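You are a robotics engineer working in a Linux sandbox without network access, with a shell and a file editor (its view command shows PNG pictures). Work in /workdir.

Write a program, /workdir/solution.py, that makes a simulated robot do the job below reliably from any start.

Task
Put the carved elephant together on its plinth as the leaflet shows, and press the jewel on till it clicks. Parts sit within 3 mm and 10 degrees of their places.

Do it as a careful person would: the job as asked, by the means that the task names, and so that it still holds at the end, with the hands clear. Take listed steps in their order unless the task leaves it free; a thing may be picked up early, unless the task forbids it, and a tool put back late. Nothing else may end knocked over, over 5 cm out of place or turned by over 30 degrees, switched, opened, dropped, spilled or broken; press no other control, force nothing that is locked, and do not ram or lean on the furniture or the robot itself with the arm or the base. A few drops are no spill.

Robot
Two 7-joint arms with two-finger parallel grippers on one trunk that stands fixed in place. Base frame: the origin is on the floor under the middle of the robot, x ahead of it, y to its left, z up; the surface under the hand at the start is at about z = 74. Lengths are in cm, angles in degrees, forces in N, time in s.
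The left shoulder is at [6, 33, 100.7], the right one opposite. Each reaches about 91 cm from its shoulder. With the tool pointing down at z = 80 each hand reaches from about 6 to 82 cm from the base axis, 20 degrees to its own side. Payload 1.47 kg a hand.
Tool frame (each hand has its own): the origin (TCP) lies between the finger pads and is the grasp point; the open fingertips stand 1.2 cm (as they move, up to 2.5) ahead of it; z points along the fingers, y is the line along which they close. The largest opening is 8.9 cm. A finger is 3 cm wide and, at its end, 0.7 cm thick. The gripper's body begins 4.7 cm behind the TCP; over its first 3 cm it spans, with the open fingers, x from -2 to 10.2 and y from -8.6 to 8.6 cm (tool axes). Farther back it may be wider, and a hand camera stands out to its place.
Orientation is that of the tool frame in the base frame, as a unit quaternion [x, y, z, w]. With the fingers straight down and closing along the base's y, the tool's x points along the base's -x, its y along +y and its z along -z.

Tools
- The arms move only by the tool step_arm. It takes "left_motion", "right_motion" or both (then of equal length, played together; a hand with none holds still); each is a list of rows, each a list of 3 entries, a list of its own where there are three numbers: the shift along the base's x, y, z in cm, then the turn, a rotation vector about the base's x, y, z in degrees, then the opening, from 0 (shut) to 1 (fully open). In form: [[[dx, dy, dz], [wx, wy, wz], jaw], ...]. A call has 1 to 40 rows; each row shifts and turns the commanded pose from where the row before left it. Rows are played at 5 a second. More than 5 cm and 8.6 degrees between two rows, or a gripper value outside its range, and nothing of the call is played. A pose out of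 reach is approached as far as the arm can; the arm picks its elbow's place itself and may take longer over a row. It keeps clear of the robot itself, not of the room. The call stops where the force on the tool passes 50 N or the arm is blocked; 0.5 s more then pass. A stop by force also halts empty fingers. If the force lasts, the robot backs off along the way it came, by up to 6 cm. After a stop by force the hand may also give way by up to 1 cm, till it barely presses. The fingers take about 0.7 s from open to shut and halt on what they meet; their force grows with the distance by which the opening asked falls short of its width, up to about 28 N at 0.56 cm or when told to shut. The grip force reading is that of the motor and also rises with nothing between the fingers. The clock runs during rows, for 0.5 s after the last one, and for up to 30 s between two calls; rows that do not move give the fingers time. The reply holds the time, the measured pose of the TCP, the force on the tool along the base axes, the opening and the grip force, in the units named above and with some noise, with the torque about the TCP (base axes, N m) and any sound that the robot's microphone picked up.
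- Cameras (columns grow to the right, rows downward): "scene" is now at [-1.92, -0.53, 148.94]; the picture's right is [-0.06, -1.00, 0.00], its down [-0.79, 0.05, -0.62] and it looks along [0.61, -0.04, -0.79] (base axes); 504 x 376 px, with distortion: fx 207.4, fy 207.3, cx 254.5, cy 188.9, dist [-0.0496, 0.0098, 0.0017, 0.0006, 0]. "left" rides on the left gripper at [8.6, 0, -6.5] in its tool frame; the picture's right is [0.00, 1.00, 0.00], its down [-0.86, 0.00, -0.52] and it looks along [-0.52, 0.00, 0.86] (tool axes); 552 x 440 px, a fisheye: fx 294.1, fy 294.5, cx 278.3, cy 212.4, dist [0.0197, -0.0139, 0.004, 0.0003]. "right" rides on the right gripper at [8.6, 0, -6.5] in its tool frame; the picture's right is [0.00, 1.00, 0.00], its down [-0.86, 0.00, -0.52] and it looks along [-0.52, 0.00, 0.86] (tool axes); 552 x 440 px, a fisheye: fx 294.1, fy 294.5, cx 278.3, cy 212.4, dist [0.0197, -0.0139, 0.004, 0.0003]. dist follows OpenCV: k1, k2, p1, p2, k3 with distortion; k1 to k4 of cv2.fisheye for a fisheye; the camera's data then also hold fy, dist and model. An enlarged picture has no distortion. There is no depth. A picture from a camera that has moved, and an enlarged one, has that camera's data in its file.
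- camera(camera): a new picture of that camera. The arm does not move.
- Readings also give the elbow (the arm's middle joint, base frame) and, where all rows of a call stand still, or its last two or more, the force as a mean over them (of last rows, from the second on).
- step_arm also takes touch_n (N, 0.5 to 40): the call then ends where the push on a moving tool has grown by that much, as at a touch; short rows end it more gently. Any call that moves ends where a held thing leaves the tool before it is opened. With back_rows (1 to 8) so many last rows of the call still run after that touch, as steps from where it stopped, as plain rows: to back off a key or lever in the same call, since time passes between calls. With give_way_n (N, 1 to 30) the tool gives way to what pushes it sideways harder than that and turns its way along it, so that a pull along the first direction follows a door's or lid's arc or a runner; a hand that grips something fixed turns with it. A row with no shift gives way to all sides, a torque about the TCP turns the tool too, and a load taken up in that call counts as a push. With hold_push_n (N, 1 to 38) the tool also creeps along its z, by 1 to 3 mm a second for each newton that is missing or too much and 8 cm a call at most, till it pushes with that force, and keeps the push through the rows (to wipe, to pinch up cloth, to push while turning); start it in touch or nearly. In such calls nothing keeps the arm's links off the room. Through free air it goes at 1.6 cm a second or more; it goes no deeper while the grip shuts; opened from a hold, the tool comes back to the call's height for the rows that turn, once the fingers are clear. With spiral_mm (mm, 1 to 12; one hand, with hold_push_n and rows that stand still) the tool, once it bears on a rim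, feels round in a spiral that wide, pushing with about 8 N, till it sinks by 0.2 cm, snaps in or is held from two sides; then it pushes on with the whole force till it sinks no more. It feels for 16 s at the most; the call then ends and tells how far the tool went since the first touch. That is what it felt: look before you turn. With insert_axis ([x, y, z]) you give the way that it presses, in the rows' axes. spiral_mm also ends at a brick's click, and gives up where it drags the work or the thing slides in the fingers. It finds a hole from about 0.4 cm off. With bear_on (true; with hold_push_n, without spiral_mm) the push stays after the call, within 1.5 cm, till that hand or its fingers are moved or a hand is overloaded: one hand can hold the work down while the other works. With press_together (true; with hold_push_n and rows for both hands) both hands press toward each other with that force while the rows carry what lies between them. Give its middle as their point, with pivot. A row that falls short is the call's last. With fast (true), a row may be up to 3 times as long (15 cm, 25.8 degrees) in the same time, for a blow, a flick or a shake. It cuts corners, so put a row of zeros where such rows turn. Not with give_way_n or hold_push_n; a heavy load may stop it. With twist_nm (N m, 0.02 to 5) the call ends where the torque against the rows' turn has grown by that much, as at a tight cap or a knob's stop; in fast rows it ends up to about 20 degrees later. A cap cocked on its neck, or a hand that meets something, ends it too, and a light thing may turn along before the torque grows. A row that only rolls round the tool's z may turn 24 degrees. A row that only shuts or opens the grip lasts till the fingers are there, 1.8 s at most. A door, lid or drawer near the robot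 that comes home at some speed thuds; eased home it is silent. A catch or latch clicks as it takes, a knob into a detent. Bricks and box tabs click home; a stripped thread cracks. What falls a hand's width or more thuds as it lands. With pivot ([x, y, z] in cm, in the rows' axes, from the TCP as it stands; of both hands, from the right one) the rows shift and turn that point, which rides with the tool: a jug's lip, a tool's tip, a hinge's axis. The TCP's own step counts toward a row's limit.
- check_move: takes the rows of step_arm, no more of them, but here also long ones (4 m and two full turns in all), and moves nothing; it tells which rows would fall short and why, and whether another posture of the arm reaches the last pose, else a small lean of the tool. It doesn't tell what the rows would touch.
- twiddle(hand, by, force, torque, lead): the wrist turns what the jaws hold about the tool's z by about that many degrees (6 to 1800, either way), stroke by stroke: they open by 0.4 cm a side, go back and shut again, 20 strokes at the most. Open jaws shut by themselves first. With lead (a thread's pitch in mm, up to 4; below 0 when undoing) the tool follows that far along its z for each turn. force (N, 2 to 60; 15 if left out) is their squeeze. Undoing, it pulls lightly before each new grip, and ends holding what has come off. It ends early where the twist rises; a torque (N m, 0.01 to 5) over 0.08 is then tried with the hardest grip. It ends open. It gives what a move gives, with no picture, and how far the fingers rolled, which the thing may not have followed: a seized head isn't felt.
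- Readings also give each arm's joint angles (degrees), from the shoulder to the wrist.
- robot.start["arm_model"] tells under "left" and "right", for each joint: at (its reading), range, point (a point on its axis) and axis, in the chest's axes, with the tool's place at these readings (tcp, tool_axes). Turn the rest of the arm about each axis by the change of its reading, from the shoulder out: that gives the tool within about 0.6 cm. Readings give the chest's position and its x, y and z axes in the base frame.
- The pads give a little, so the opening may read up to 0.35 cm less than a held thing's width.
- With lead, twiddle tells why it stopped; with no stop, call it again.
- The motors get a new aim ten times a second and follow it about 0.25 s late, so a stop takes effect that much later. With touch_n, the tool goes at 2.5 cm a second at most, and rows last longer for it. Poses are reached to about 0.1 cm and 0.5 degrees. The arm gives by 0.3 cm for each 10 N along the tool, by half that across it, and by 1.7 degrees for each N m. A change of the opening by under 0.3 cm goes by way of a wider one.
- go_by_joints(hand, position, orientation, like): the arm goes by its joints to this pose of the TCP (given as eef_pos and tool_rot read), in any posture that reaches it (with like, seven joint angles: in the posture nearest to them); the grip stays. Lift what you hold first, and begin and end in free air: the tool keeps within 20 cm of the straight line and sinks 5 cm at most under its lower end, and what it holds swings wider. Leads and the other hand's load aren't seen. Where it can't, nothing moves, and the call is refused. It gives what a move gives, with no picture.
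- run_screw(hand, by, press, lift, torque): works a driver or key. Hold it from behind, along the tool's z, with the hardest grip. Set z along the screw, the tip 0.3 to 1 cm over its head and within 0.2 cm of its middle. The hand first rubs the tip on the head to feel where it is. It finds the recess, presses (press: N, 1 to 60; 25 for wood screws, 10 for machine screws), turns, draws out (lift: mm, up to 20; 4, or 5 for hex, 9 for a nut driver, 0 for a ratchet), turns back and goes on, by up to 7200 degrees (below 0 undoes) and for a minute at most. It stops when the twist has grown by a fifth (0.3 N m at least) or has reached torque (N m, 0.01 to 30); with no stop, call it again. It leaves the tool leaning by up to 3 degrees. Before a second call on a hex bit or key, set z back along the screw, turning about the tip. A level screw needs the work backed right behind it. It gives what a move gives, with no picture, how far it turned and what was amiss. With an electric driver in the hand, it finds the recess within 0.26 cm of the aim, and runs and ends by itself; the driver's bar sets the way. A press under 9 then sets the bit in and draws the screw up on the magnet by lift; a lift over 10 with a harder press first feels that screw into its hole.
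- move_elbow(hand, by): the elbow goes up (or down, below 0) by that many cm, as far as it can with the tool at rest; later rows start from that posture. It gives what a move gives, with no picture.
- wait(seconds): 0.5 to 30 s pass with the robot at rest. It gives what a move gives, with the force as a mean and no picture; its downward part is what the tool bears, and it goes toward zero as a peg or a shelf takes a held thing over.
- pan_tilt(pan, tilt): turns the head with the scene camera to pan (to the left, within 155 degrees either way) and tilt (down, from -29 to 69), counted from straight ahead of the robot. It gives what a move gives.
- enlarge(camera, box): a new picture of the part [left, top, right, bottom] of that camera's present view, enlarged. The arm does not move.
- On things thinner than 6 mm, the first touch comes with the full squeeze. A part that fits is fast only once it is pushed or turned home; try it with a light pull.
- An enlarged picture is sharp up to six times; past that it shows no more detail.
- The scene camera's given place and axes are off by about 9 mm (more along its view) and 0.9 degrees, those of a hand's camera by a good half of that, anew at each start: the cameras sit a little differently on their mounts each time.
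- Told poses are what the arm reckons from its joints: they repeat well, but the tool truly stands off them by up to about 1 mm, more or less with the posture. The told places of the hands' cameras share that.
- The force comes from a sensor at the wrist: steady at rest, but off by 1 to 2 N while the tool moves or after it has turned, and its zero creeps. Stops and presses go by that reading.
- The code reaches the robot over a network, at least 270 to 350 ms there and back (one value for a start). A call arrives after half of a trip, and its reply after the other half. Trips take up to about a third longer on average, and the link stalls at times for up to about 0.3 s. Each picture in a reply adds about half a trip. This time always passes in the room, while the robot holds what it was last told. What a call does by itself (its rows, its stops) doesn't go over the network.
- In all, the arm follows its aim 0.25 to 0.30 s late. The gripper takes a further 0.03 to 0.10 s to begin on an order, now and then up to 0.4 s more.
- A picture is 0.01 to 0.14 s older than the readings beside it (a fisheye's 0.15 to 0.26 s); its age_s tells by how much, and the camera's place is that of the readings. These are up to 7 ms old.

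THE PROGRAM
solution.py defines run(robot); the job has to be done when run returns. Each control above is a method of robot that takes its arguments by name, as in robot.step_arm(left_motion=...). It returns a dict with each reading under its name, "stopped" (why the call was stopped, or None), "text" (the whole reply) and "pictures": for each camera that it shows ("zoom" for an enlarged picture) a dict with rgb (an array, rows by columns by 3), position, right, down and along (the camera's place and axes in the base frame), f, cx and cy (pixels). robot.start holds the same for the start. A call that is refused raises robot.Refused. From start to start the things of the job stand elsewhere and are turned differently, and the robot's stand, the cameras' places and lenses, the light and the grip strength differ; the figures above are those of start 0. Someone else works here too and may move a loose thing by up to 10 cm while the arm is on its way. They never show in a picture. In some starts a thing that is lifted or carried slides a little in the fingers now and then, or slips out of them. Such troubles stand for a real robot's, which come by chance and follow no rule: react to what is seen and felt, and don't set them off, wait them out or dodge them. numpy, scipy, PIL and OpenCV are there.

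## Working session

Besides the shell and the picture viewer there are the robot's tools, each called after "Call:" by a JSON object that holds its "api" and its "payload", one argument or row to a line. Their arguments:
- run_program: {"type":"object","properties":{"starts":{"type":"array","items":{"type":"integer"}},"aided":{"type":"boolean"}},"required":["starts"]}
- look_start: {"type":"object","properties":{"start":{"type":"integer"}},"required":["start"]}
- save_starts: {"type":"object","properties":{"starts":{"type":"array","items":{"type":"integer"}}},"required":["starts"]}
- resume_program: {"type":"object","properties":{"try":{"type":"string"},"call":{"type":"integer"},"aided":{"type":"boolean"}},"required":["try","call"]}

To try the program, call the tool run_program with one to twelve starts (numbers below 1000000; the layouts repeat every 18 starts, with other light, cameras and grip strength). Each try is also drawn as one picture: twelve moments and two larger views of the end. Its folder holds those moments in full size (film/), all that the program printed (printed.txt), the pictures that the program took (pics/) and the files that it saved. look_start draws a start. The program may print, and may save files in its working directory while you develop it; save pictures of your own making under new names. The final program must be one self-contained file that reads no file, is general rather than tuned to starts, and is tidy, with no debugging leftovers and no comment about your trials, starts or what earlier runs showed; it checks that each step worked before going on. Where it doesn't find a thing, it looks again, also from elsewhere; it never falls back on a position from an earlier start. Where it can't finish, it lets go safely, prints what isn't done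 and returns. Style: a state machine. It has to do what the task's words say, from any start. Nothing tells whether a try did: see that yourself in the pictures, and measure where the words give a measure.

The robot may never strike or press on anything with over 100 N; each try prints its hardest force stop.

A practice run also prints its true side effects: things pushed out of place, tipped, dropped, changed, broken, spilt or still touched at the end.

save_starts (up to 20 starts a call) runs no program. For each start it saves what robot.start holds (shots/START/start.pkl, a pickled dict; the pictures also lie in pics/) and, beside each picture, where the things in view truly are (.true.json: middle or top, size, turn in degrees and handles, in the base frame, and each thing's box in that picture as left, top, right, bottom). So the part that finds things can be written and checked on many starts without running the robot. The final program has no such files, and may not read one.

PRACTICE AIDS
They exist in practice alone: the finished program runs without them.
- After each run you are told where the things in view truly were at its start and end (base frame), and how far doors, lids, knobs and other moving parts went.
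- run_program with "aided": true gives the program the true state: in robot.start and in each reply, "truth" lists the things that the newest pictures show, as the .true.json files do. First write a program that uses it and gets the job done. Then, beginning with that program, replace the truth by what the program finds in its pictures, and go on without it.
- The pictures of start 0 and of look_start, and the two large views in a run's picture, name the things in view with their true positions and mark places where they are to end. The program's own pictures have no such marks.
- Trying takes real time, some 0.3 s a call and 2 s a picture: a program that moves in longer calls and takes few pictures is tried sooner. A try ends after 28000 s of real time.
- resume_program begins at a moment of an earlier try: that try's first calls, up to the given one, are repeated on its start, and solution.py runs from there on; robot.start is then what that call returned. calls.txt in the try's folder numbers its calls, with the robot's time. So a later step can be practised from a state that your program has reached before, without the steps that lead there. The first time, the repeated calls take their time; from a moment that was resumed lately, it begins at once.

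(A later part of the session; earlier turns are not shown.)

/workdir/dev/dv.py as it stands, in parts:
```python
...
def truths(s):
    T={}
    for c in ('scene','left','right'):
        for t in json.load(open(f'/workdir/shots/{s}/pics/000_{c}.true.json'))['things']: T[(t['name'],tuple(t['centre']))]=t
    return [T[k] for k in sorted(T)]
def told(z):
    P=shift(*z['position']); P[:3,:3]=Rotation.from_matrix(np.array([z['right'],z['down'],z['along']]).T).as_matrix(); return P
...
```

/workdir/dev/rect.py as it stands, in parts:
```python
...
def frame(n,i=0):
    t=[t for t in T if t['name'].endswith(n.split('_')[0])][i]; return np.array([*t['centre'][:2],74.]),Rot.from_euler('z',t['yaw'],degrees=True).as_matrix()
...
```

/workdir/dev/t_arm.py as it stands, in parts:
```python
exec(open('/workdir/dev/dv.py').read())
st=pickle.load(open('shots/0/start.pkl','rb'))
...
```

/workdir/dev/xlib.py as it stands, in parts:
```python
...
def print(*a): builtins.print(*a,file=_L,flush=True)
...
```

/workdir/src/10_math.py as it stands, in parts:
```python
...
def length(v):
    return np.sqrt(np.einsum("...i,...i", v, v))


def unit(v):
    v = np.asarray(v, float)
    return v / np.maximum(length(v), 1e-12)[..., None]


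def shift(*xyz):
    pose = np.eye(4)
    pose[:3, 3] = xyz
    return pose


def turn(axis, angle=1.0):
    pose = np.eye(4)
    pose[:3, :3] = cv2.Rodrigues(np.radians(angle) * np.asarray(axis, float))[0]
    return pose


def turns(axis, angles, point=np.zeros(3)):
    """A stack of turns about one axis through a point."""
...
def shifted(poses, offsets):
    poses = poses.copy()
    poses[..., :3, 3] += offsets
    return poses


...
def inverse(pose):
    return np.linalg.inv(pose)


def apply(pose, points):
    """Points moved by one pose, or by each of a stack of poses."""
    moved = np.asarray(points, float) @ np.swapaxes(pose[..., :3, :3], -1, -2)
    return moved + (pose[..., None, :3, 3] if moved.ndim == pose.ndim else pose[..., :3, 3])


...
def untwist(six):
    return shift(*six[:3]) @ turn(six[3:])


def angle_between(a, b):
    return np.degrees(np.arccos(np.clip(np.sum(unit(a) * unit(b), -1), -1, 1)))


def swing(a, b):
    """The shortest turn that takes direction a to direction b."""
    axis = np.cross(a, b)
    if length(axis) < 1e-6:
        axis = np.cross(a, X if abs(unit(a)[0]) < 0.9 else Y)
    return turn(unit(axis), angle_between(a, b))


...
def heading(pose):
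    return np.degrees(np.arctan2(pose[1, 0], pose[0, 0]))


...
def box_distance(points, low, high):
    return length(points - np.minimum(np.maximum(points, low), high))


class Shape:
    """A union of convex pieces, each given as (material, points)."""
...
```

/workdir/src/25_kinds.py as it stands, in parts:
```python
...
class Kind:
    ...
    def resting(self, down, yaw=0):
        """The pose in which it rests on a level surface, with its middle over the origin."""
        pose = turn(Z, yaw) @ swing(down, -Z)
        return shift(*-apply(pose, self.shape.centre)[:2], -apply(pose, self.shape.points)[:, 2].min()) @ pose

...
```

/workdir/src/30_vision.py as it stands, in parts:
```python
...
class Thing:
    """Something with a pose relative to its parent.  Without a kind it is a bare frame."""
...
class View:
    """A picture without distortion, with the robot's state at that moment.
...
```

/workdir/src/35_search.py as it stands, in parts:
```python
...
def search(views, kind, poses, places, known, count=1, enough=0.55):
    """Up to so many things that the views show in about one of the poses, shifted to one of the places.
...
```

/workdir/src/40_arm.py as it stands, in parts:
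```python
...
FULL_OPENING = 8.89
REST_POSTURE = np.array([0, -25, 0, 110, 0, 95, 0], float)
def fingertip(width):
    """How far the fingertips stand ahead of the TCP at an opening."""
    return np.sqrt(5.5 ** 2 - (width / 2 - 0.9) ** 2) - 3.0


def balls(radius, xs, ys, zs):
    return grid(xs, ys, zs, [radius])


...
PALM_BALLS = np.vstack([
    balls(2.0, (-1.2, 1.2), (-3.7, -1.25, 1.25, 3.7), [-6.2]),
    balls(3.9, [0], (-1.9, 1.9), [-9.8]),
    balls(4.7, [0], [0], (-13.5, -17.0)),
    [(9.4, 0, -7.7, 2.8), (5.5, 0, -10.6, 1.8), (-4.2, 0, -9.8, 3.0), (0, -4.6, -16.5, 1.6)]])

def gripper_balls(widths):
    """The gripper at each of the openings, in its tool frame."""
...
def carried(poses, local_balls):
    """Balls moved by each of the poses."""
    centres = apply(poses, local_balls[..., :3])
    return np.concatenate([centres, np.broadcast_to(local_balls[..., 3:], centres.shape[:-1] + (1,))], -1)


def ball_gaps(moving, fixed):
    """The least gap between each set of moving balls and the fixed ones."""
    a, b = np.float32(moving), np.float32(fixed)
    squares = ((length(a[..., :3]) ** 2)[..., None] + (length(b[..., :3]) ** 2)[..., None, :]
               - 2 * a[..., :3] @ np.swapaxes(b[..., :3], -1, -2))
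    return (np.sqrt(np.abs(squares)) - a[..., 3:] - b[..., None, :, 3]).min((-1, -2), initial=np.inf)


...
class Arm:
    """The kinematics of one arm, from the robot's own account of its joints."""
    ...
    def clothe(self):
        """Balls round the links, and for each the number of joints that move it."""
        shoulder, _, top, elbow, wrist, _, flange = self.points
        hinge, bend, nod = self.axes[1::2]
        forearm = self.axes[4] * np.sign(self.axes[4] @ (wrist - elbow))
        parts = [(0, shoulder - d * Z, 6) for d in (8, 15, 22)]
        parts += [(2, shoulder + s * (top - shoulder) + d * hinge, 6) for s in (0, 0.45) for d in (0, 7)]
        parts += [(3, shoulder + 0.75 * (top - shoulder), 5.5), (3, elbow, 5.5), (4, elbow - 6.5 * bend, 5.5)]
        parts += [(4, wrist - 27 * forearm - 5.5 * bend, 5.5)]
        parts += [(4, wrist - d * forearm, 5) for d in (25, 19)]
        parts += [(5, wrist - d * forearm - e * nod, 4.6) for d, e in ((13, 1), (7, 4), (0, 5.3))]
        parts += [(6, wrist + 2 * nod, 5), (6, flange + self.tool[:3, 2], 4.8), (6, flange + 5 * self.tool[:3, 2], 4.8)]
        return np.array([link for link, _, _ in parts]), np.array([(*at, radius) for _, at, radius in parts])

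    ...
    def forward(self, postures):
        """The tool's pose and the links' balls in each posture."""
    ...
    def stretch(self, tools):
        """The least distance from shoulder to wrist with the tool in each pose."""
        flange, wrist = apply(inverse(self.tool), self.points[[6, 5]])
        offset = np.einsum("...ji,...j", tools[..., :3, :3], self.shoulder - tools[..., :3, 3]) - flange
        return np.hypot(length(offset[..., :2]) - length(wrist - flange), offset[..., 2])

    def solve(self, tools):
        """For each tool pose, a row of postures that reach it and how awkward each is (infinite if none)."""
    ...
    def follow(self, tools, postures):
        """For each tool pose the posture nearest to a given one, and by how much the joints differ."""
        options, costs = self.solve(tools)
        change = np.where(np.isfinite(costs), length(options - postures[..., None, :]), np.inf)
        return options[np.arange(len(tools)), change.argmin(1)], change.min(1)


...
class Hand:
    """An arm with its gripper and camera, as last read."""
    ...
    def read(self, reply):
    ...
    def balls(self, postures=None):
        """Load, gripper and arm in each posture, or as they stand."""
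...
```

View /workdir/v/a.png

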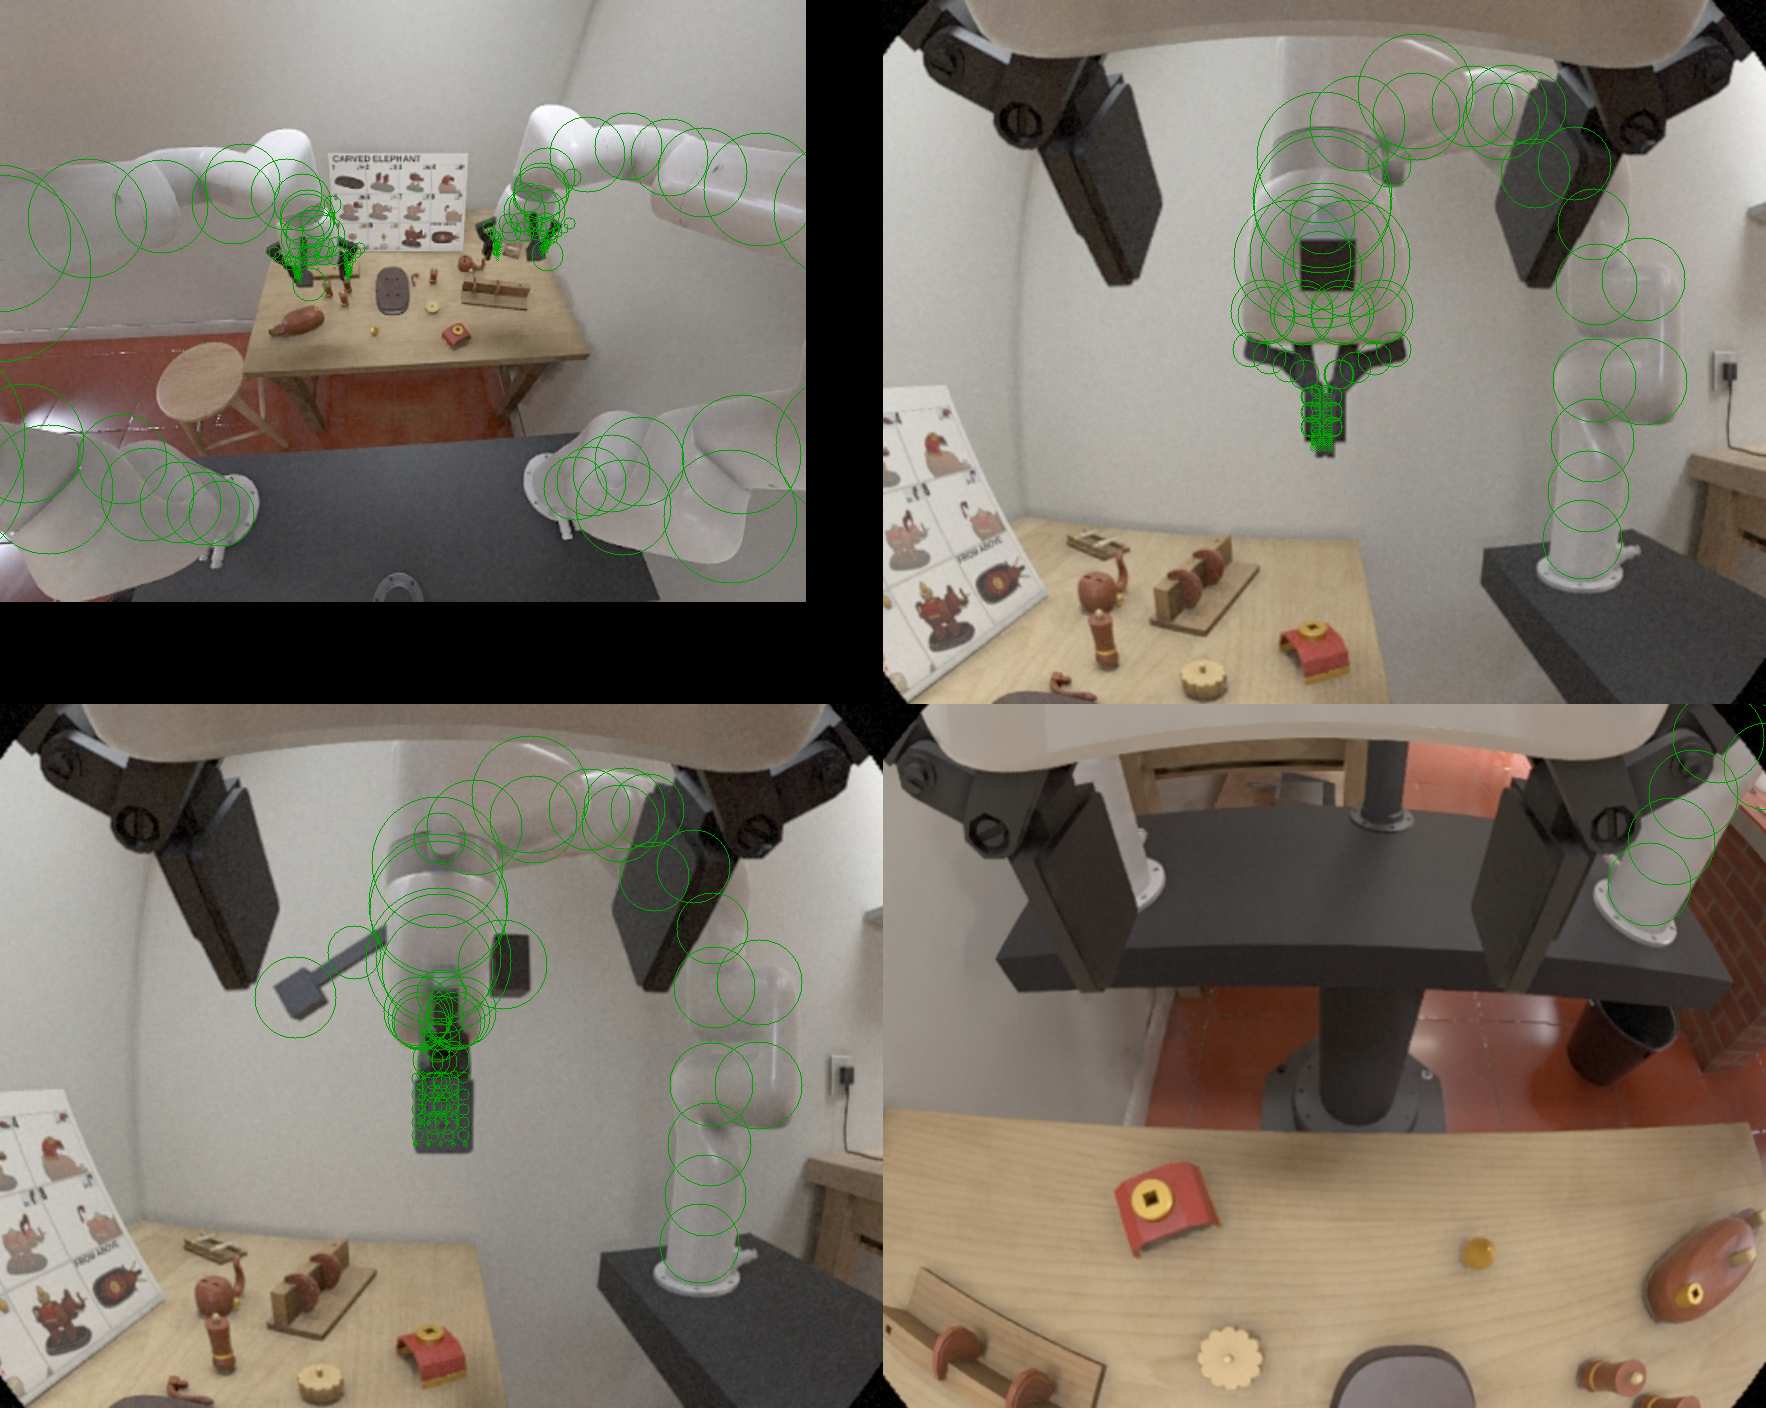

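```bash
cd /workdir && python3 - <<'E'
s=open('/workdir/src/40_arm.py').read()
s=s.replace("hinge, bend, nod = self.axes[1::2]","hinge, bend, nod = self.axes[1::2] * np.sign(self.axes[0] @ Z)")
s=s.replace("parts += [(6, wrist + 2 * nod, 5), (6, flange + self.tool[:3, 2], 4.8), (6, flange + 5 * self.tool[:3, 2], 4.8)]",
"parts += [(6, wrist + nod, 4.8)] + [(6, flange - d * self.tool[:3, 2], 4.9) for d in (6, 9, 11.5)]")
s=s.replace('''        flange, wrist = apply(inverse(self.tool), self.points[[6, 5]])
        offset = np.einsum("...ji,...j", tools[..., :3, :3], self.shoulder - tools[..., :3, 3]) - flange
        return np.hypot(length(offset[..., :2]) - length(wrist - flange), offset[..., 2])''','''        wrist = apply(inverse(self.tool), self.points[5])
        shoulder = np.einsum("...ji,...j", tools[..., :3, :3], self.shoulder - tools[..., :3, 3])
        return np.hypot(length(shoulder[..., :2]) - length(wrist[:2]), shoulder[..., 2] - wrist[2])''')
s=s.replace('''    [(9.4, 0, -7.7, 2.8), (5.5, 0, -10.6, 1.8), (-4.2, 0, -9.8, 3.0), (0, -4.6, -16.5, 1.6)]])''','''    balls(1.6, [0], (-4.6, 4.6), [-16.5]),
    [(9.4, 0, -7.7, 2.8), (5.5, 0, -10.6, 1.8), (-4.2, 0, -9.8, 3.0)]])''')
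open('/workdir/src/40_arm.py','w').write(s)
E
cat > src/50_world.py <<'E'
# ---------------------------------------------------------------- planning

WALL_GAP = 0.0
LEAFLET_ROOM = Shape(("paper", np.vstack([box((-1.0, 18), (-22, 22), [0]), box((12.5, 15), (-22, 22), [28])])))
FAR = 3.0


class Setback(Exception):
    """A step did not work."""


class World:
    """What is known of the table, the things on it and the robot.  Walls stand behind it and to its right."""

    def __init__(self, hands):
        self.hands, self.table, self.things = hands, None, []

    def known(self, *without):
        return [self.table] + [thing for thing in self.things if thing not in without]

    def scene(self):
        return self.known() + [finger for hand in self.hands for finger in hand.fingers]

    def of(self, kind):
        return [thing for thing in self.things if thing.kind is kind]

    def clearance(self, moving, without=(), reach=FAR):
        """The least gap between each set of balls and the room; beyond the reach it is not worked out."""
        flat = moving.reshape(-1, 4)
        points, radii = flat[:, :3], flat[:, 3]
        x, y, z = apply(inverse(self.table.pose), points).T
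        gaps = np.minimum.reduce([z + 0.1, TABLE_HALF[0] + WALL_GAP - x, TABLE_HALF[1] + WALL_GAP + y]) - radii
        low, high = points.min(0, initial=np.inf), points.max(0, initial=-np.inf)
        for thing in self.known(*without)[1:]:
            shape, pose = LEAFLET_ROOM if thing.kind is LEAFLET else thing.shape, thing.pose
            centre = apply(pose, shape.centre)
            if box_distance(centre, low, high) < shape.radius + reach + 6:
                near = np.flatnonzero(length(points - centre) - radii < shape.radius + reach)
                distance = shape.distance(apply(inverse(pose), points[near]), radii[near] + reach)
                gaps[near] = np.minimum(gaps[near], distance - radii[near])
        return np.minimum(gaps.reshape(moving.shape[:-1]).min(-1), reach)

    def arm_clearance(self, hand, postures, heed_other=True):
        """The least gap between the whole arm with its load and anything else, in each posture."""
        moving = hand.balls(postures)
        links = len(hand.arm.links)
        bulk = moving[:, -links - len(PALM_BALLS):]
        tips = moving[:, :-links - len(PALM_BALLS):6]
        gaps = [self.clearance(moving, [hand.load, hand.other.load]),
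                ball_gaps(np.concatenate([tips, bulk[:, :-links]], 1), moving[:, -links:][:, hand.arm.links < 5])]
        if heed_other:
            gaps.append(ball_gaps(np.concatenate([tips, bulk], 1), hand.other.balls()) - 1.5)
        return np.minimum.reduce(gaps)

    def postures(self, hand, tools, haste=0.0):
        """For each tool pose the best posture in which the links are clear of the room, and its cost."""
        options, costs = hand.arm.solve(tools)
        costs = costs + haste * np.abs(options - hand.posture).max(-1)
        postures, result = np.zeros((len(tools), 7)), np.full(len(tools), np.inf)
        order = np.argsort(costs, 1)
        for rank in (0, 1, 2, 4, 5, 8, 9):
            rows = np.flatnonzero(np.isinf(result) & np.isfinite(costs[np.arange(len(tools)), order[:, rank]]))
            tried = options[rows, order[rows, rank]]
            gaps = self.clearance(hand.arm.forward(tried)[1][:, hand.arm.links > 2], [hand.load, hand.other.load])
            postures[rows] = tried
            result[rows] = np.where(gaps > 1.2, costs[rows, order[rows, rank]] + 0.3 * (FAR - gaps), np.inf)
        return postures, result

    def way(self, hand, goal, heed_other=True):
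        """Postures that lead to the goal through free air, or None."""
        ends = np.array([hand.posture, goal])
        end_tools, end_gaps = hand.arm.forward(ends)[0], self.arm_clearance(hand, ends, heed_other)

        def roomy(postures):
            places = hand.arm.forward(postures)[0][:, :3, 3]
            needed = np.minimum(end_gaps, 1.5) - 0.2 + 0.15 * length(places[:, None] - end_tools[:, :3, 3])
            return self.arm_clearance(hand, postures, heed_other) >= np.minimum(needed.min(1), 2.5)

        def passable(first, last):
            postures = np.linspace(first, last, 3 + int(length((last - first) * hand.arm.LEVERS) / 1.5))
            places = hand.arm.forward(postures)[0][:, :3, 3]
            straight = np.linspace(places[0], places[-1], len(places))
            return (length(places - straight).max() < 17 and places[:, 2].min() > straight[:, 2].min() - 3
                    and roomy(postures[2::5]).all() and roomy(postures[1:-1]).all())

        if end_gaps[1] < 0.2:
            return None
        if passable(*ends):
            return [goal]
        inward = unit((hand.arm.shoulder * (1, 0.5, 1) - end_tools[:, :3, 3]) * (1, 1, 0))
        raised = [hand.arm.follow(shifted(end_tools, up * Z + back * inward), ends)[0]
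                  for up, back in ((6, 0), (10, 4), (18, 10))]
        random = np.random.default_rng(0)
        blends = random.dirichlet((1, 1, 1), 60) @ np.vstack([ends, REST_POSTURE]) + random.normal(0, 10, (60, 7))
        stops = np.clip(np.vstack([*raised, blends]), *(hand.arm.limits + [[8], [-8]]))
        stops = np.vstack([ends, stops[roomy(stops) & (stops[:, 3] > 35)]])
        weights = length((stops[:, None] - stops) * hand.arm.LEVERS) + 15
        checked = set()
        while len(checked) < 150:
            distances, previous = dijkstra(weights, indices=0, return_predecessors=True)
            if np.isinf(distances[1]):
                break
            route = [1]
            while route[0]:
                route.insert(0, previous[route[0]])
            for a, b in set(zip(route, route[1:])) - checked:
                checked.add((a, b))
                weights[a, b] = 0.7 * weights[a, b] if passable(stops[a], stops[b]) else np.inf
            if np.isfinite(weights[route[:-1], route[1:]]).all():
                return list(stops[route[1:]])
        return None


@dataclass
class Grasps:
    """Ways to hold a part: the tool's pose in the part's frame, the width, a cost and the number of the grip."""
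    tools: np.ndarray
    widths: np.ndarray
    costs: np.ndarray
    grips: np.ndarray

    @property
    def openings(self):
        return np.minimum(self.widths + 0.9, FULL_OPENING)


@cache
def grasps_of(kind):
    rows = []
    for number, (middle, closing, width, cost) in enumerate(kind.grips):
        base = shift(*middle) @ swing(Y, closing)
        turned = np.concatenate([base @ turns(Y, np.arange(0, 360, 15)) @ turn(Z, flip) for flip in (0, 180)])
        for deep, aside in itertools.product((0.25, 0.5, 0.9, 1.5, 2.4), (0, -0.6, 0.6, -1.1, 1.1)):
            unsafe = 0.6 / min(deep, 1.5) + 0.6 / (1.6 - abs(aside)) - 0.75
            rows += [(tool, width, cost + unsafe, number) for tool in turned @ shift(aside, 0, deep - fingertip(width))]
    tools, widths, costs, grips = map(np.array, zip(*rows))
    return Grasps(tools, widths, costs, grips)


def present_grasp(hand):
    return Grasps(inverse(hand.load.local)[None], np.array([hand.width]), np.zeros(1), np.zeros(1, int))


@dataclass
class Stance:
    """How a hand holds a part where it is taken or left."""
    hand: Hand
    part_pose: np.ndarray
    grasp: np.ndarray
    width: float
    opening: float
    posture: np.ndarray
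    cost: float


class Stances:
    """The stances of one hand for each grasp and each of some poses of a part, examined only when needed.

    The empty hand comes and goes along its fingers.  The part comes and goes along its outlet, and upward beyond.
    """
    BACK_OFF, LIFT = 7.0, 5.0

    def __init__(self, world, hand, part, grasps, poses, outlet):
        self.world, self.hand, self.part, self.grasps, self.poses, self.outlet = world, hand, part, grasps, poses, outlet
        self.costs = np.array([self.estimate(pose @ grasps.tools) for pose in poses]).T
        self.examined = np.isinf(self.costs)
        self.postures = {}

    def estimate(self, tools):
        rise = tools[:, 2, :3]
        lowest = (tools[:, 2, 3] + rise[:, 2] * fingertip(self.grasps.widths) - 1.45 * np.abs(rise[:, 0])
                  - (self.grasps.openings / 2 + 0.6) * np.abs(rise[:, 1]))
        stretch = self.hand.arm.stretch(tools)
        possible = (rise[:, 2] < 0.1) & (lowest > self.world.table.pose[2, 3] + 0.05) & (stretch < Arm.LONGEST)
        return np.where(possible, 0.8 * (1 + rise[:, 2]) + 0.2 * (1 - rise[:, 0]), np.inf)

    def examine(self, rows):
        """Works out the true cost of the most promising stance for each of the grasps."""
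        columns = self.costs[rows].argmin(1)
        fresh = ~self.examined[rows, columns]
        rows, columns = rows[fresh], columns[fresh]
        self.examined[rows, columns] = True
        tools = self.poses[columns] @ self.grasps.tools[rows]
        gaps = np.ones(len(rows))
        for back in (0, 1.5, 3.5, self.BACK_OFF):
            live = np.flatnonzero(gaps > 0.15)
            local = gripper_balls(self.grasps.openings[rows[live]]) - (0, 0, back, 0)
            gaps[live] = np.minimum.reduce([
                gaps[live], self.world.clearance(carried(tools[live], local), [self.part], 1.5) - 0.1 * back,
                part_gaps(self.part, carried(self.grasps.tools[rows[live]], local)) * 2 - 0.4])
        self.costs[rows, columns] += np.where(gaps > 0.15, 5 * np.maximum(0, 0.5 - gaps), np.inf)

        rows, columns, tools = (values[gaps > 0.15] for values in (rows, columns, tools))
        postures, costs = self.world.postures(self.hand, tools)
        for end in (tools @ shift(0, 0, -self.BACK_OFF), shifted(tools, self.outlet + self.LIFT * Z)):
            live = np.flatnonzero(np.isfinite(costs))
            costs[live] += np.where(self.hand.arm.follow(end[live], postures[live])[1] < 50, 0, np.inf)
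        self.costs[rows, columns] += costs
        self.postures.update(zip(zip(rows, columns), postures))

    def settled(self, rows):
        return self.examined[rows, self.costs[rows].argmin(1)]

    def proven(self, rows):
        return np.where(self.examined[rows], self.costs[rows], np.inf)

    def stance(self, row):
        column, grasps = self.proven(row).argmin(), self.grasps
        return Stance(self.hand, self.poses[column], grasps.tools[row], grasps.widths[row], grasps.openings[row],
                      self.postures[row, column], self.costs[row, column] + grasps.costs[row])


def part_gaps(part, local_balls):
    """The least gap between a part and each set of balls in its frame."""
    flat = local_balls.reshape(-1, 4)
    gaps = part.shape.distance(flat[:, :3], flat[:, 3] + 0.6) - flat[:, 3]
    return gaps.reshape(local_balls.shape[:-1]).min(-1)


def cheapest(tables, rows, count=1):
    """The numbers of so many grasps, out of the rows, that do about best in all the tables of stances."""
    own = tables[0].grasps.costs[rows]
    for patience in itertools.count(0.0, 0.15):
        hoped = own + sum(table.costs[rows].min(1) for table in tables)
        proven = own + sum(table.proven(rows).min(1) for table in tables)
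        best = np.argsort(proven)[:count]
        pending = np.flatnonzero((hoped < proven) & (hoped < proven[best[-1]] - patience))
        if not len(pending):
            return rows[best[np.isfinite(proven[best])]]
        batch = rows[pending[np.argsort(hoped[pending])[:200]]]
        for table in tables:
            table.examine(batch)
            batch = batch[np.isfinite(table.costs[batch].min(1))]


def assortment(table, count):
    """The best few stances for each grip."""
    grips = table.grasps.grips
    return [table.stance(row) for grip in np.unique(grips)
            for row in cheapest([table], np.flatnonzero(grips == grip), count)]


def direct_plan(takes, leaves):
    """The best stances for taking and leaving a part with one grasp, or None."""
    rows = cheapest([leaves, takes], np.arange(len(takes.grasps.costs)))
    return (takes.stance(rows[0]), leaves.stance(rows[0])) if len(rows) else None


def handover_pair(kind, givings, takings):
    """The best (cost, giver's stance, taker's grasp, taker's stance) that leave each other room, or None."""
    best = None
    spins = kind.spins[::max(1, len(kind.spins) // 8)]
    takings = [(stance, spin @ stance.grasp) for stance in takings for spin in spins]
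    if not givings or not takings:
        return None
    tools = np.array([grasp for _, grasp in takings])
    opened = gripper_balls([stance.opening for stance, _ in takings])
    costs = np.array([stance.cost for stance, _ in takings])
    for giving in sorted(givings, key=lambda stance: stance.cost):
        totals = giving.cost + costs + 0.5 * (1 + tools[:, :3, 2] @ giving.grasp[:3, 2])
        rows = np.flatnonzero((tools[:, :3, 2] @ giving.grasp[:3, 2] < 0.3) & (totals < (best[0] if best else np.inf)))
        gaps = np.ones(len(rows))
        for giver_back, taker_back in ((0, 0), (0, 2), (2, 0), (0, 5), (5, 0)):
            giver = carried(giving.grasp, gripper_balls([giving.opening])[0] - (0, 0, giver_back, 0))
            gaps = np.minimum(gaps, ball_gaps(carried(tools[rows], opened[rows] - (0, 0, taker_back, 0)), giver))
            rows, gaps = rows[gaps > 0.4], gaps[gaps > 0.4]
        for row, total in zip(rows, totals[rows] + 2 * (1 - gaps)):
            if best is None or total < best[0]:
                best = total, giving, tools[row], takings[row][0]
    return best


def meeting(world, giver, grasp):
    """Where a hand should offer its load to the other one, and the postures of both."""
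    taker = giver.other
    poses = np.tile(np.eye(4), (1500, 1, 1))
    poses[:, :3, :3] = Rotation.random(len(poses), random_state=0).as_matrix()
    front = world.table.pose[0, 3] - TABLE_HALF[0]
    poses[:, :3, 3] = np.random.default_rng(0).uniform((front + 10, -25, 88), (front + 22, 20, 104), (len(poses), 3))
    offers, takes = poses @ inverse(giver.load.local), poses @ grasp
    natural = sum((tools[:, :3, 2] * unit(poses[:, :3, 3] - hand.arm.shoulder - 25 * Z)).sum(1)
                  for hand, tools in ((giver, offers), (taker, takes)))
    rows = np.argsort(-natural)[:200]
    offers, takes = offers[rows], takes[rows]
    (giving, giver_costs), (taking, taker_costs) = world.postures(giver, offers), world.postures(taker, takes)
    waiting, change = taker.arm.follow(takes @ shift(0, 0, -Stances.BACK_OFF), taking)
    costs = giver_costs + taker_costs + change / 50 + 0.05 * poses[rows, 2, 3]
    for row in np.argsort(costs)[:np.isfinite(costs).sum()]:
        stands = ((giver, giving[row, None]), (taker, np.array([taking[row], waiting[row]])))
        bulks = [hand.balls(postures)[0, -len(hand.arm.links) - len(PALM_BALLS):] for hand, postures in stands]
        if ball_gaps(*bulks) > 1 and all(world.arm_clearance(*stand, False).min() > 2.5 for stand in stands):
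            return offers[row], giving[row], waiting[row]
    raise Setback("the hands find no place to meet")


E
cat > dev/fake.py <<'E'
"""a world from the truth files, for trying the planner without the simulator"""
def fake_world(s):
    st=pickle.load(open(f'/workdir/shots/{s}/start.pkl','rb')); hands=[Hand(st,h) for h in('left','right')]; hands[0].other,hands[1].other=hands[::-1]
    for h in hands: h.posture=REST_POSTURE.copy(); h.tool.local=h.arm.forward(h.posture[None])[0][0]
    w=World(hands); T=truths(s); p=st['pictures']['scene']; neck=Thing(None,told(p)); lens=Thing(parent=neck)
    K=np.array([[p['f'],0,p['cx']],[0,p['fy'],p['cy']],[0,0,1]]); full=View(lens,p['f'],(p['cx'],p['cy']),(504,376),cv2.undistort(p['rgb'],K,np.array(p['dist'])))
    tb=search([full],TABLE,[np.eye(4)],TABLE.places((65,-5,74),(20,20,0)),[],1,.1)[0]; c=tb.pose[:3,3]-TABLE_HALF
    c=np.array([round((c[0]-1)/5)*5+1,round((c[1]-1.2)/5)*5+1.2,74]); w.table=Thing(TABLE,shift(*c+TABLE_HALF))
    lf=search([full],LEAFLET,[turn(Z,a) for a in range(-5,6,5)],LEAFLET.places(c+(42,45,0),(6,15,0)),[],1,.1)[0]
    w.things.append(Thing(LEAFLET,shift(*(w.table.pose[:3,3]-tb.pose[:3,3]))@lf.pose)); w.things.append(Thing(LEG_HOLDER,shift(*c+(28.7,72.5,0))@turn(Z,90)))
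    for t in T:
        at=shift(*t['centre'][:2],74); n=t['name']
        for k in (PLINTH,BODY,SADDLE,HEAD,JEWEL,CUP,LEG):
            if n.endswith(k.name): w.things.append(Thing(k,at@(k.resting(-Z,t['yaw']) if t['tilt']<20 else k.resting(X,0))))
        if n.endswith(' ear'): w.things.append(Thing(EAR,at@turn(Z,t['yaw'])@shift(0,-1.6,5.23)@turn(X,-3)))
        if n.endswith('tusk'): w.things.append(Thing(TUSK,at@turn(Z,t['yaw'])@shift(-1.54,0,1.77)@turn(Y,89)))
        if n.endswith('tail'): w.things.append(Thing(TAIL,at@turn(Z,t['yaw'])@untwist([1,1.35,.61+t['centre'][2]-74.5,-90,-3.6,-3.7])))
    e=w.of(EAR); e=min(e,key=lambda t:t.pose[:3,3]@e[0].pose[:3,0]); w.things.append(Thing(EAR_HOLDER,e.pose@turn(X,3)@shift(0,1.6,-5.23)))
    k=w.of(TUSK); m=(k[0].pose+k[1].pose)/2@turn(Y,-89); w.things.append(Thing(TUSK_REST,shift(*m[:2,3],74)@turn(Z,heading(m))@shift(1.48,0,0)))
    return w,c
E
cat > dev/t_plan.py <<'E'
exec(open('/workdir/dev/dv.py').read()); exec(open('/workdir/dev/fake.py').read())
for s in map(int,sys.argv[1:]):
    w,c=fake_world(s); pl=w.of(PLINTH)[0]; L,R=w.hands; line=f'{s} {c[:2]}'; t00=time.time()
    if pl.pose[:3,0]@(R.arm.shoulder-pl.pose[:3,3])<0: pl.local=pl.local@turn(Z,180)
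    P=pl.pose; B=P@shift(0,0,PLINTH_TOP+LEG_TOP); H=B@shift(*NECK); M=np.diag([1,-1,1,1.])
    holes=sorted([P@shift(*h+PLINTH_TOP*Z) for h in LEG_HOLES],key=lambda p:-length(p[:3,3]-L.arm.shoulder)); done=[]
    for kind,seat in [(LEG,h) for h in holes]+[(BODY,B),(SADDLE,B@shift(0,0,BACK_TOP)),(HEAD,H),(TUSK,H@TUSK_SOCKET),(TUSK,H@M@TUSK_SOCKET@M),(EAR,H@shift(*EAR_SLOT)),(EAR,H@shift(*EAR_SLOT*(1,-1,1))@turn(Z,180)),(TAIL,B@shift(*RUMP)),(CUP,B@shift(0,0,BACK_TOP+SADDLE_TOP)),(JEWEL,B@shift(0,0,BACK_TOP+SADDLE_TOP+CUP_TOP))]:
        part=min([t for t in w.of(kind) if t not in done],key=lambda t:t.centre[0]); t0=time.time(); G=grasps_of(kind); plans=[]
        tk={h:Stances(w,h,part,G,part.pose@kind.spins,2*Z) for h in w.hands}; lv={h:Stances(w,h,part,G,seat@kind.spins,seat[:3,2]*(kind.depth+1.5)) for h in w.hands}
        tilt=lambda a:'%.0f'%angle_between((a.part_pose@a.grasp)[:3,2],-Z)
        for h in sorted(w.hands,key=lambda h:length(h.arm.shoulder-part.centre)):
            p=direct_plan(tk[h],lv[h])
            if p: plans.append((p[0].cost+p[1].cost,h.name[0]+tilt(p[0])))
            if plans and plans[0][0]<3.5: break
        if not plans:
            for h in w.hands:
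                lvs=assortment(lv[h.other],30); p=lvs and handover_pair(kind,assortment(tk[h],12),lvs)
                if p: plans.append((p[0],'HO-'+h.name[0]+tilt(p[1])+'/'+tilt(p[3])))
        line+=' %s:%s'%(kind.name[:4],'%.1f%s'%min(plans) if plans else 'NONE')+('(%.0fs)'%(time.time()-t0) if time.time()-t0>4 else '')
        part.put(seat); done.append(part)
    print(line,'%.0fs'%(time.time()-t00),flush=True)
E
export OMP_NUM_THREADS=1 OPENBLAS_NUM_THREADS=1; python3 dev/t_plan.py 0 1 2 3 4 5 6 7 8 > v/o1.txt 2>&1 & python3 dev/t_plan.py 9 10 11 12 13 14 15 16 17; wait; cat v/o1.txt
```

```text
9 [ 26.  -58.8] leg:0.8l15 leg:1.1l0 leg:0.7r0 leg:NONE(14s) body:1.8l30 sadd:2.8r0 head:0.9r15 tusk:NONE(19s) tusk:NONE(16s) ear:2.7r12 ear:2.6r27 tail:8.8HO-l35/15(4s) cup:1.2r0 jewe:1.2r0 58s
10 [ 16.  -48.8] leg:NONE(21s) leg:NONE(8s) leg:NONE(5s) leg:NONE(6s) body:NONE sadd:NONE head:NONE tusk:NONE(10s) tusk:NONE(11s) ear:NONE ear:NONE tail:NONE cup:NONE(9s) jewe:NONE(8s) 84s
11 [ 31.  -58.8] leg:0.7r0 leg:0.7l30 leg:0.8r15 leg:0.8l15 body:3.2l15 sadd:2.2r0 head:0.6r0 tusk:9.7r16 tusk:NONE(14s) ear:2.4r12 ear:2.4r12 tail:8.3HO-r5/45 cup:1.3r0 jewe:2.4l15 25s
12 [ 26.  -48.8] leg:0.7l0 leg:1.1l0 leg:0.7r15 leg:1.1l0 body:1.0l30 sadd:2.3l0 head:0.7r0 tusk:NONE(23s) tusk:NONE(20s) ear:2.6r12 ear:3.2r18 tail:NONE(4s) cup:1.1l0 jewe:1.2r0 53s
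13 [ 31.  -48.8] leg:0.8l0 leg:1.1l30 leg:0.8r15 leg:1.1l15 body:2.3l30 sadd:2.9r0 head:0.8r15 tusk:9.8r16 tusk:NONE(20s) ear:2.8r27 ear:3.0r27 tail:9.6HO-r5/0(4s) cup:1.2l15 jewe:1.2l0 33s
14 [ 36.  -48.8] leg:0.7l15 leg:1.2l15 leg:0.7l15 leg:1.1l15 body:1.7l30 sadd:2.8l15 head:0.6r0 tusk:NONE(15s) tusk:NONE(13s) ear:4.9r3 ear:2.3r12 tail:NONE cup:1.2l15 jewe:1.1r0 36s
15 [ 16.  -53.8] leg:NONE(11s) leg:NONE(18s) leg:NONE(14s) leg:NONE(8s) body:NONE sadd:NONE head:NONE tusk:NONE(12s) tusk:NONE(9s) ear:2.4r12 ear:2.6r12 tail:NONE cup:NONE(5s) jewe:NONE(5s) 85s
16 [ 36.  -48.8] leg:0.7l15 leg:0.7l15 leg:1.0l15 leg:1.4l45 body:1.3l30 sadd:2.3l0 head:0.7r0 tusk:NONE(14s) tusk:NONE(12s) ear:2.5r12 ear:2.4r12 tail:10.6HO-r5/15 cup:2.2r30 jewe:2.5r15 35s
17 [ 26.  -48.8] leg:0.6l0 leg:0.9l15 leg:0.6l0 leg:0.9l30 body:1.4l30 sadd:2.3r0 head:0.6r0 tusk:NONE(22s) tusk:NONE(22s) ear:2.6r27 ear:3.0r18 tail:8.2HO-r5/45 cup:1.3r0 jewe:1.7r0 52s
0 [ 36.  -48.8] leg:0.6l15 leg:0.8l15 leg:0.7l0 leg:1.4r30 body:2.8l45 sadd:2.6r15 head:0.7r0 tusk:NONE(17s) tusk:NONE(12s) ear:2.5r12 ear:2.5r12 tail:NONE cup:1.2r0 jewe:3.1l45 37s
1 [ 16.  -48.8] leg:NONE(19s) leg:NONE(13s) leg:NONE(10s) leg:NONE(8s) body:NONE sadd:NONE head:NONE tusk:NONE(16s) tusk:NONE(14s) ear:2.9r12 ear:2.7r12 tail:NONE cup:NONE(10s) jewe:NONE(6s) 101s
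2 [ 26.  -58.8] leg:0.8l0 leg:1.2l45 leg:0.7l15 leg:1.1l15 body:6.9l0 sadd:3.1r15 head:0.7r15 tusk:NONE(18s) tusk:NONE(20s) ear:2.7r27 ear:2.9r18 tail:8.3HO-r5/0 cup:1.3r0 jewe:1.4r0 46s
3 [ 16.  -48.8] leg:NONE(20s) leg:NONE(17s) leg:NONE(7s) leg:NONE(7s) body:NONE sadd:NONE head:NONE tusk:NONE(16s) tusk:NONE(13s) ear:NONE ear:3.3r18 tail:NONE cup:NONE(6s) jewe:NONE(7s) 99s
4 [ 16.  -48.8] leg:NONE(13s) leg:NONE(20s) leg:NONE(12s) leg:NONE(9s) body:NONE sadd:NONE head:NONE tusk:NONE(12s) tusk:NONE(12s) ear:NONE ear:2.9r18 tail:NONE cup:1.4r0 jewe:1.3r0 87s
5 [ 41.  -58.8] leg:1.2l45 leg:0.9r15 leg:0.7r15 leg:1.1l45 body:0.9r30 sadd:3.3r30 head:0.6r15 tusk:NONE(11s) tusk:NONE(13s) ear:2.5r12 ear:2.4r12 tail:NONE cup:1.1r0 jewe:1.9r0 30s
6 [ 26.  -53.8] leg:0.7l0 leg:1.1l0 leg:0.6l0 leg:1.1r0 body:6.5r0 sadd:2.3l0 head:0.8r15 tusk:9.1r16(4s) tusk:NONE(18s) ear:2.7r27 ear:2.7r12 tail:8.6HO-r5/15 cup:1.4r0 jewe:1.1r0 31s
7 [ 26.  -58.8] leg:0.8l15 leg:0.9l30 leg:0.6r0 leg:1.3l15 body:1.7l30 sadd:2.4l0 head:1.3r0 tusk:9.7r16 tusk:10.1r16 ear:2.8r27 ear:2.5r27 tail:7.5HO-r5/15(6s) cup:1.2r0 jewe:1.4r0 17s
8 [ 26.  -38.8] leg:0.9r15 leg:1.3r15 leg:0.6l0 leg:1.1l15 body:1.7l30 sadd:2.8l0 head:1.1r0 tusk:NONE(21s) tusk:NONE(19s) ear:2.7l12 ear:2.6l12 tail:NONE(5s) cup:1.3l15 jewe:NONE(13s) 65s
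```

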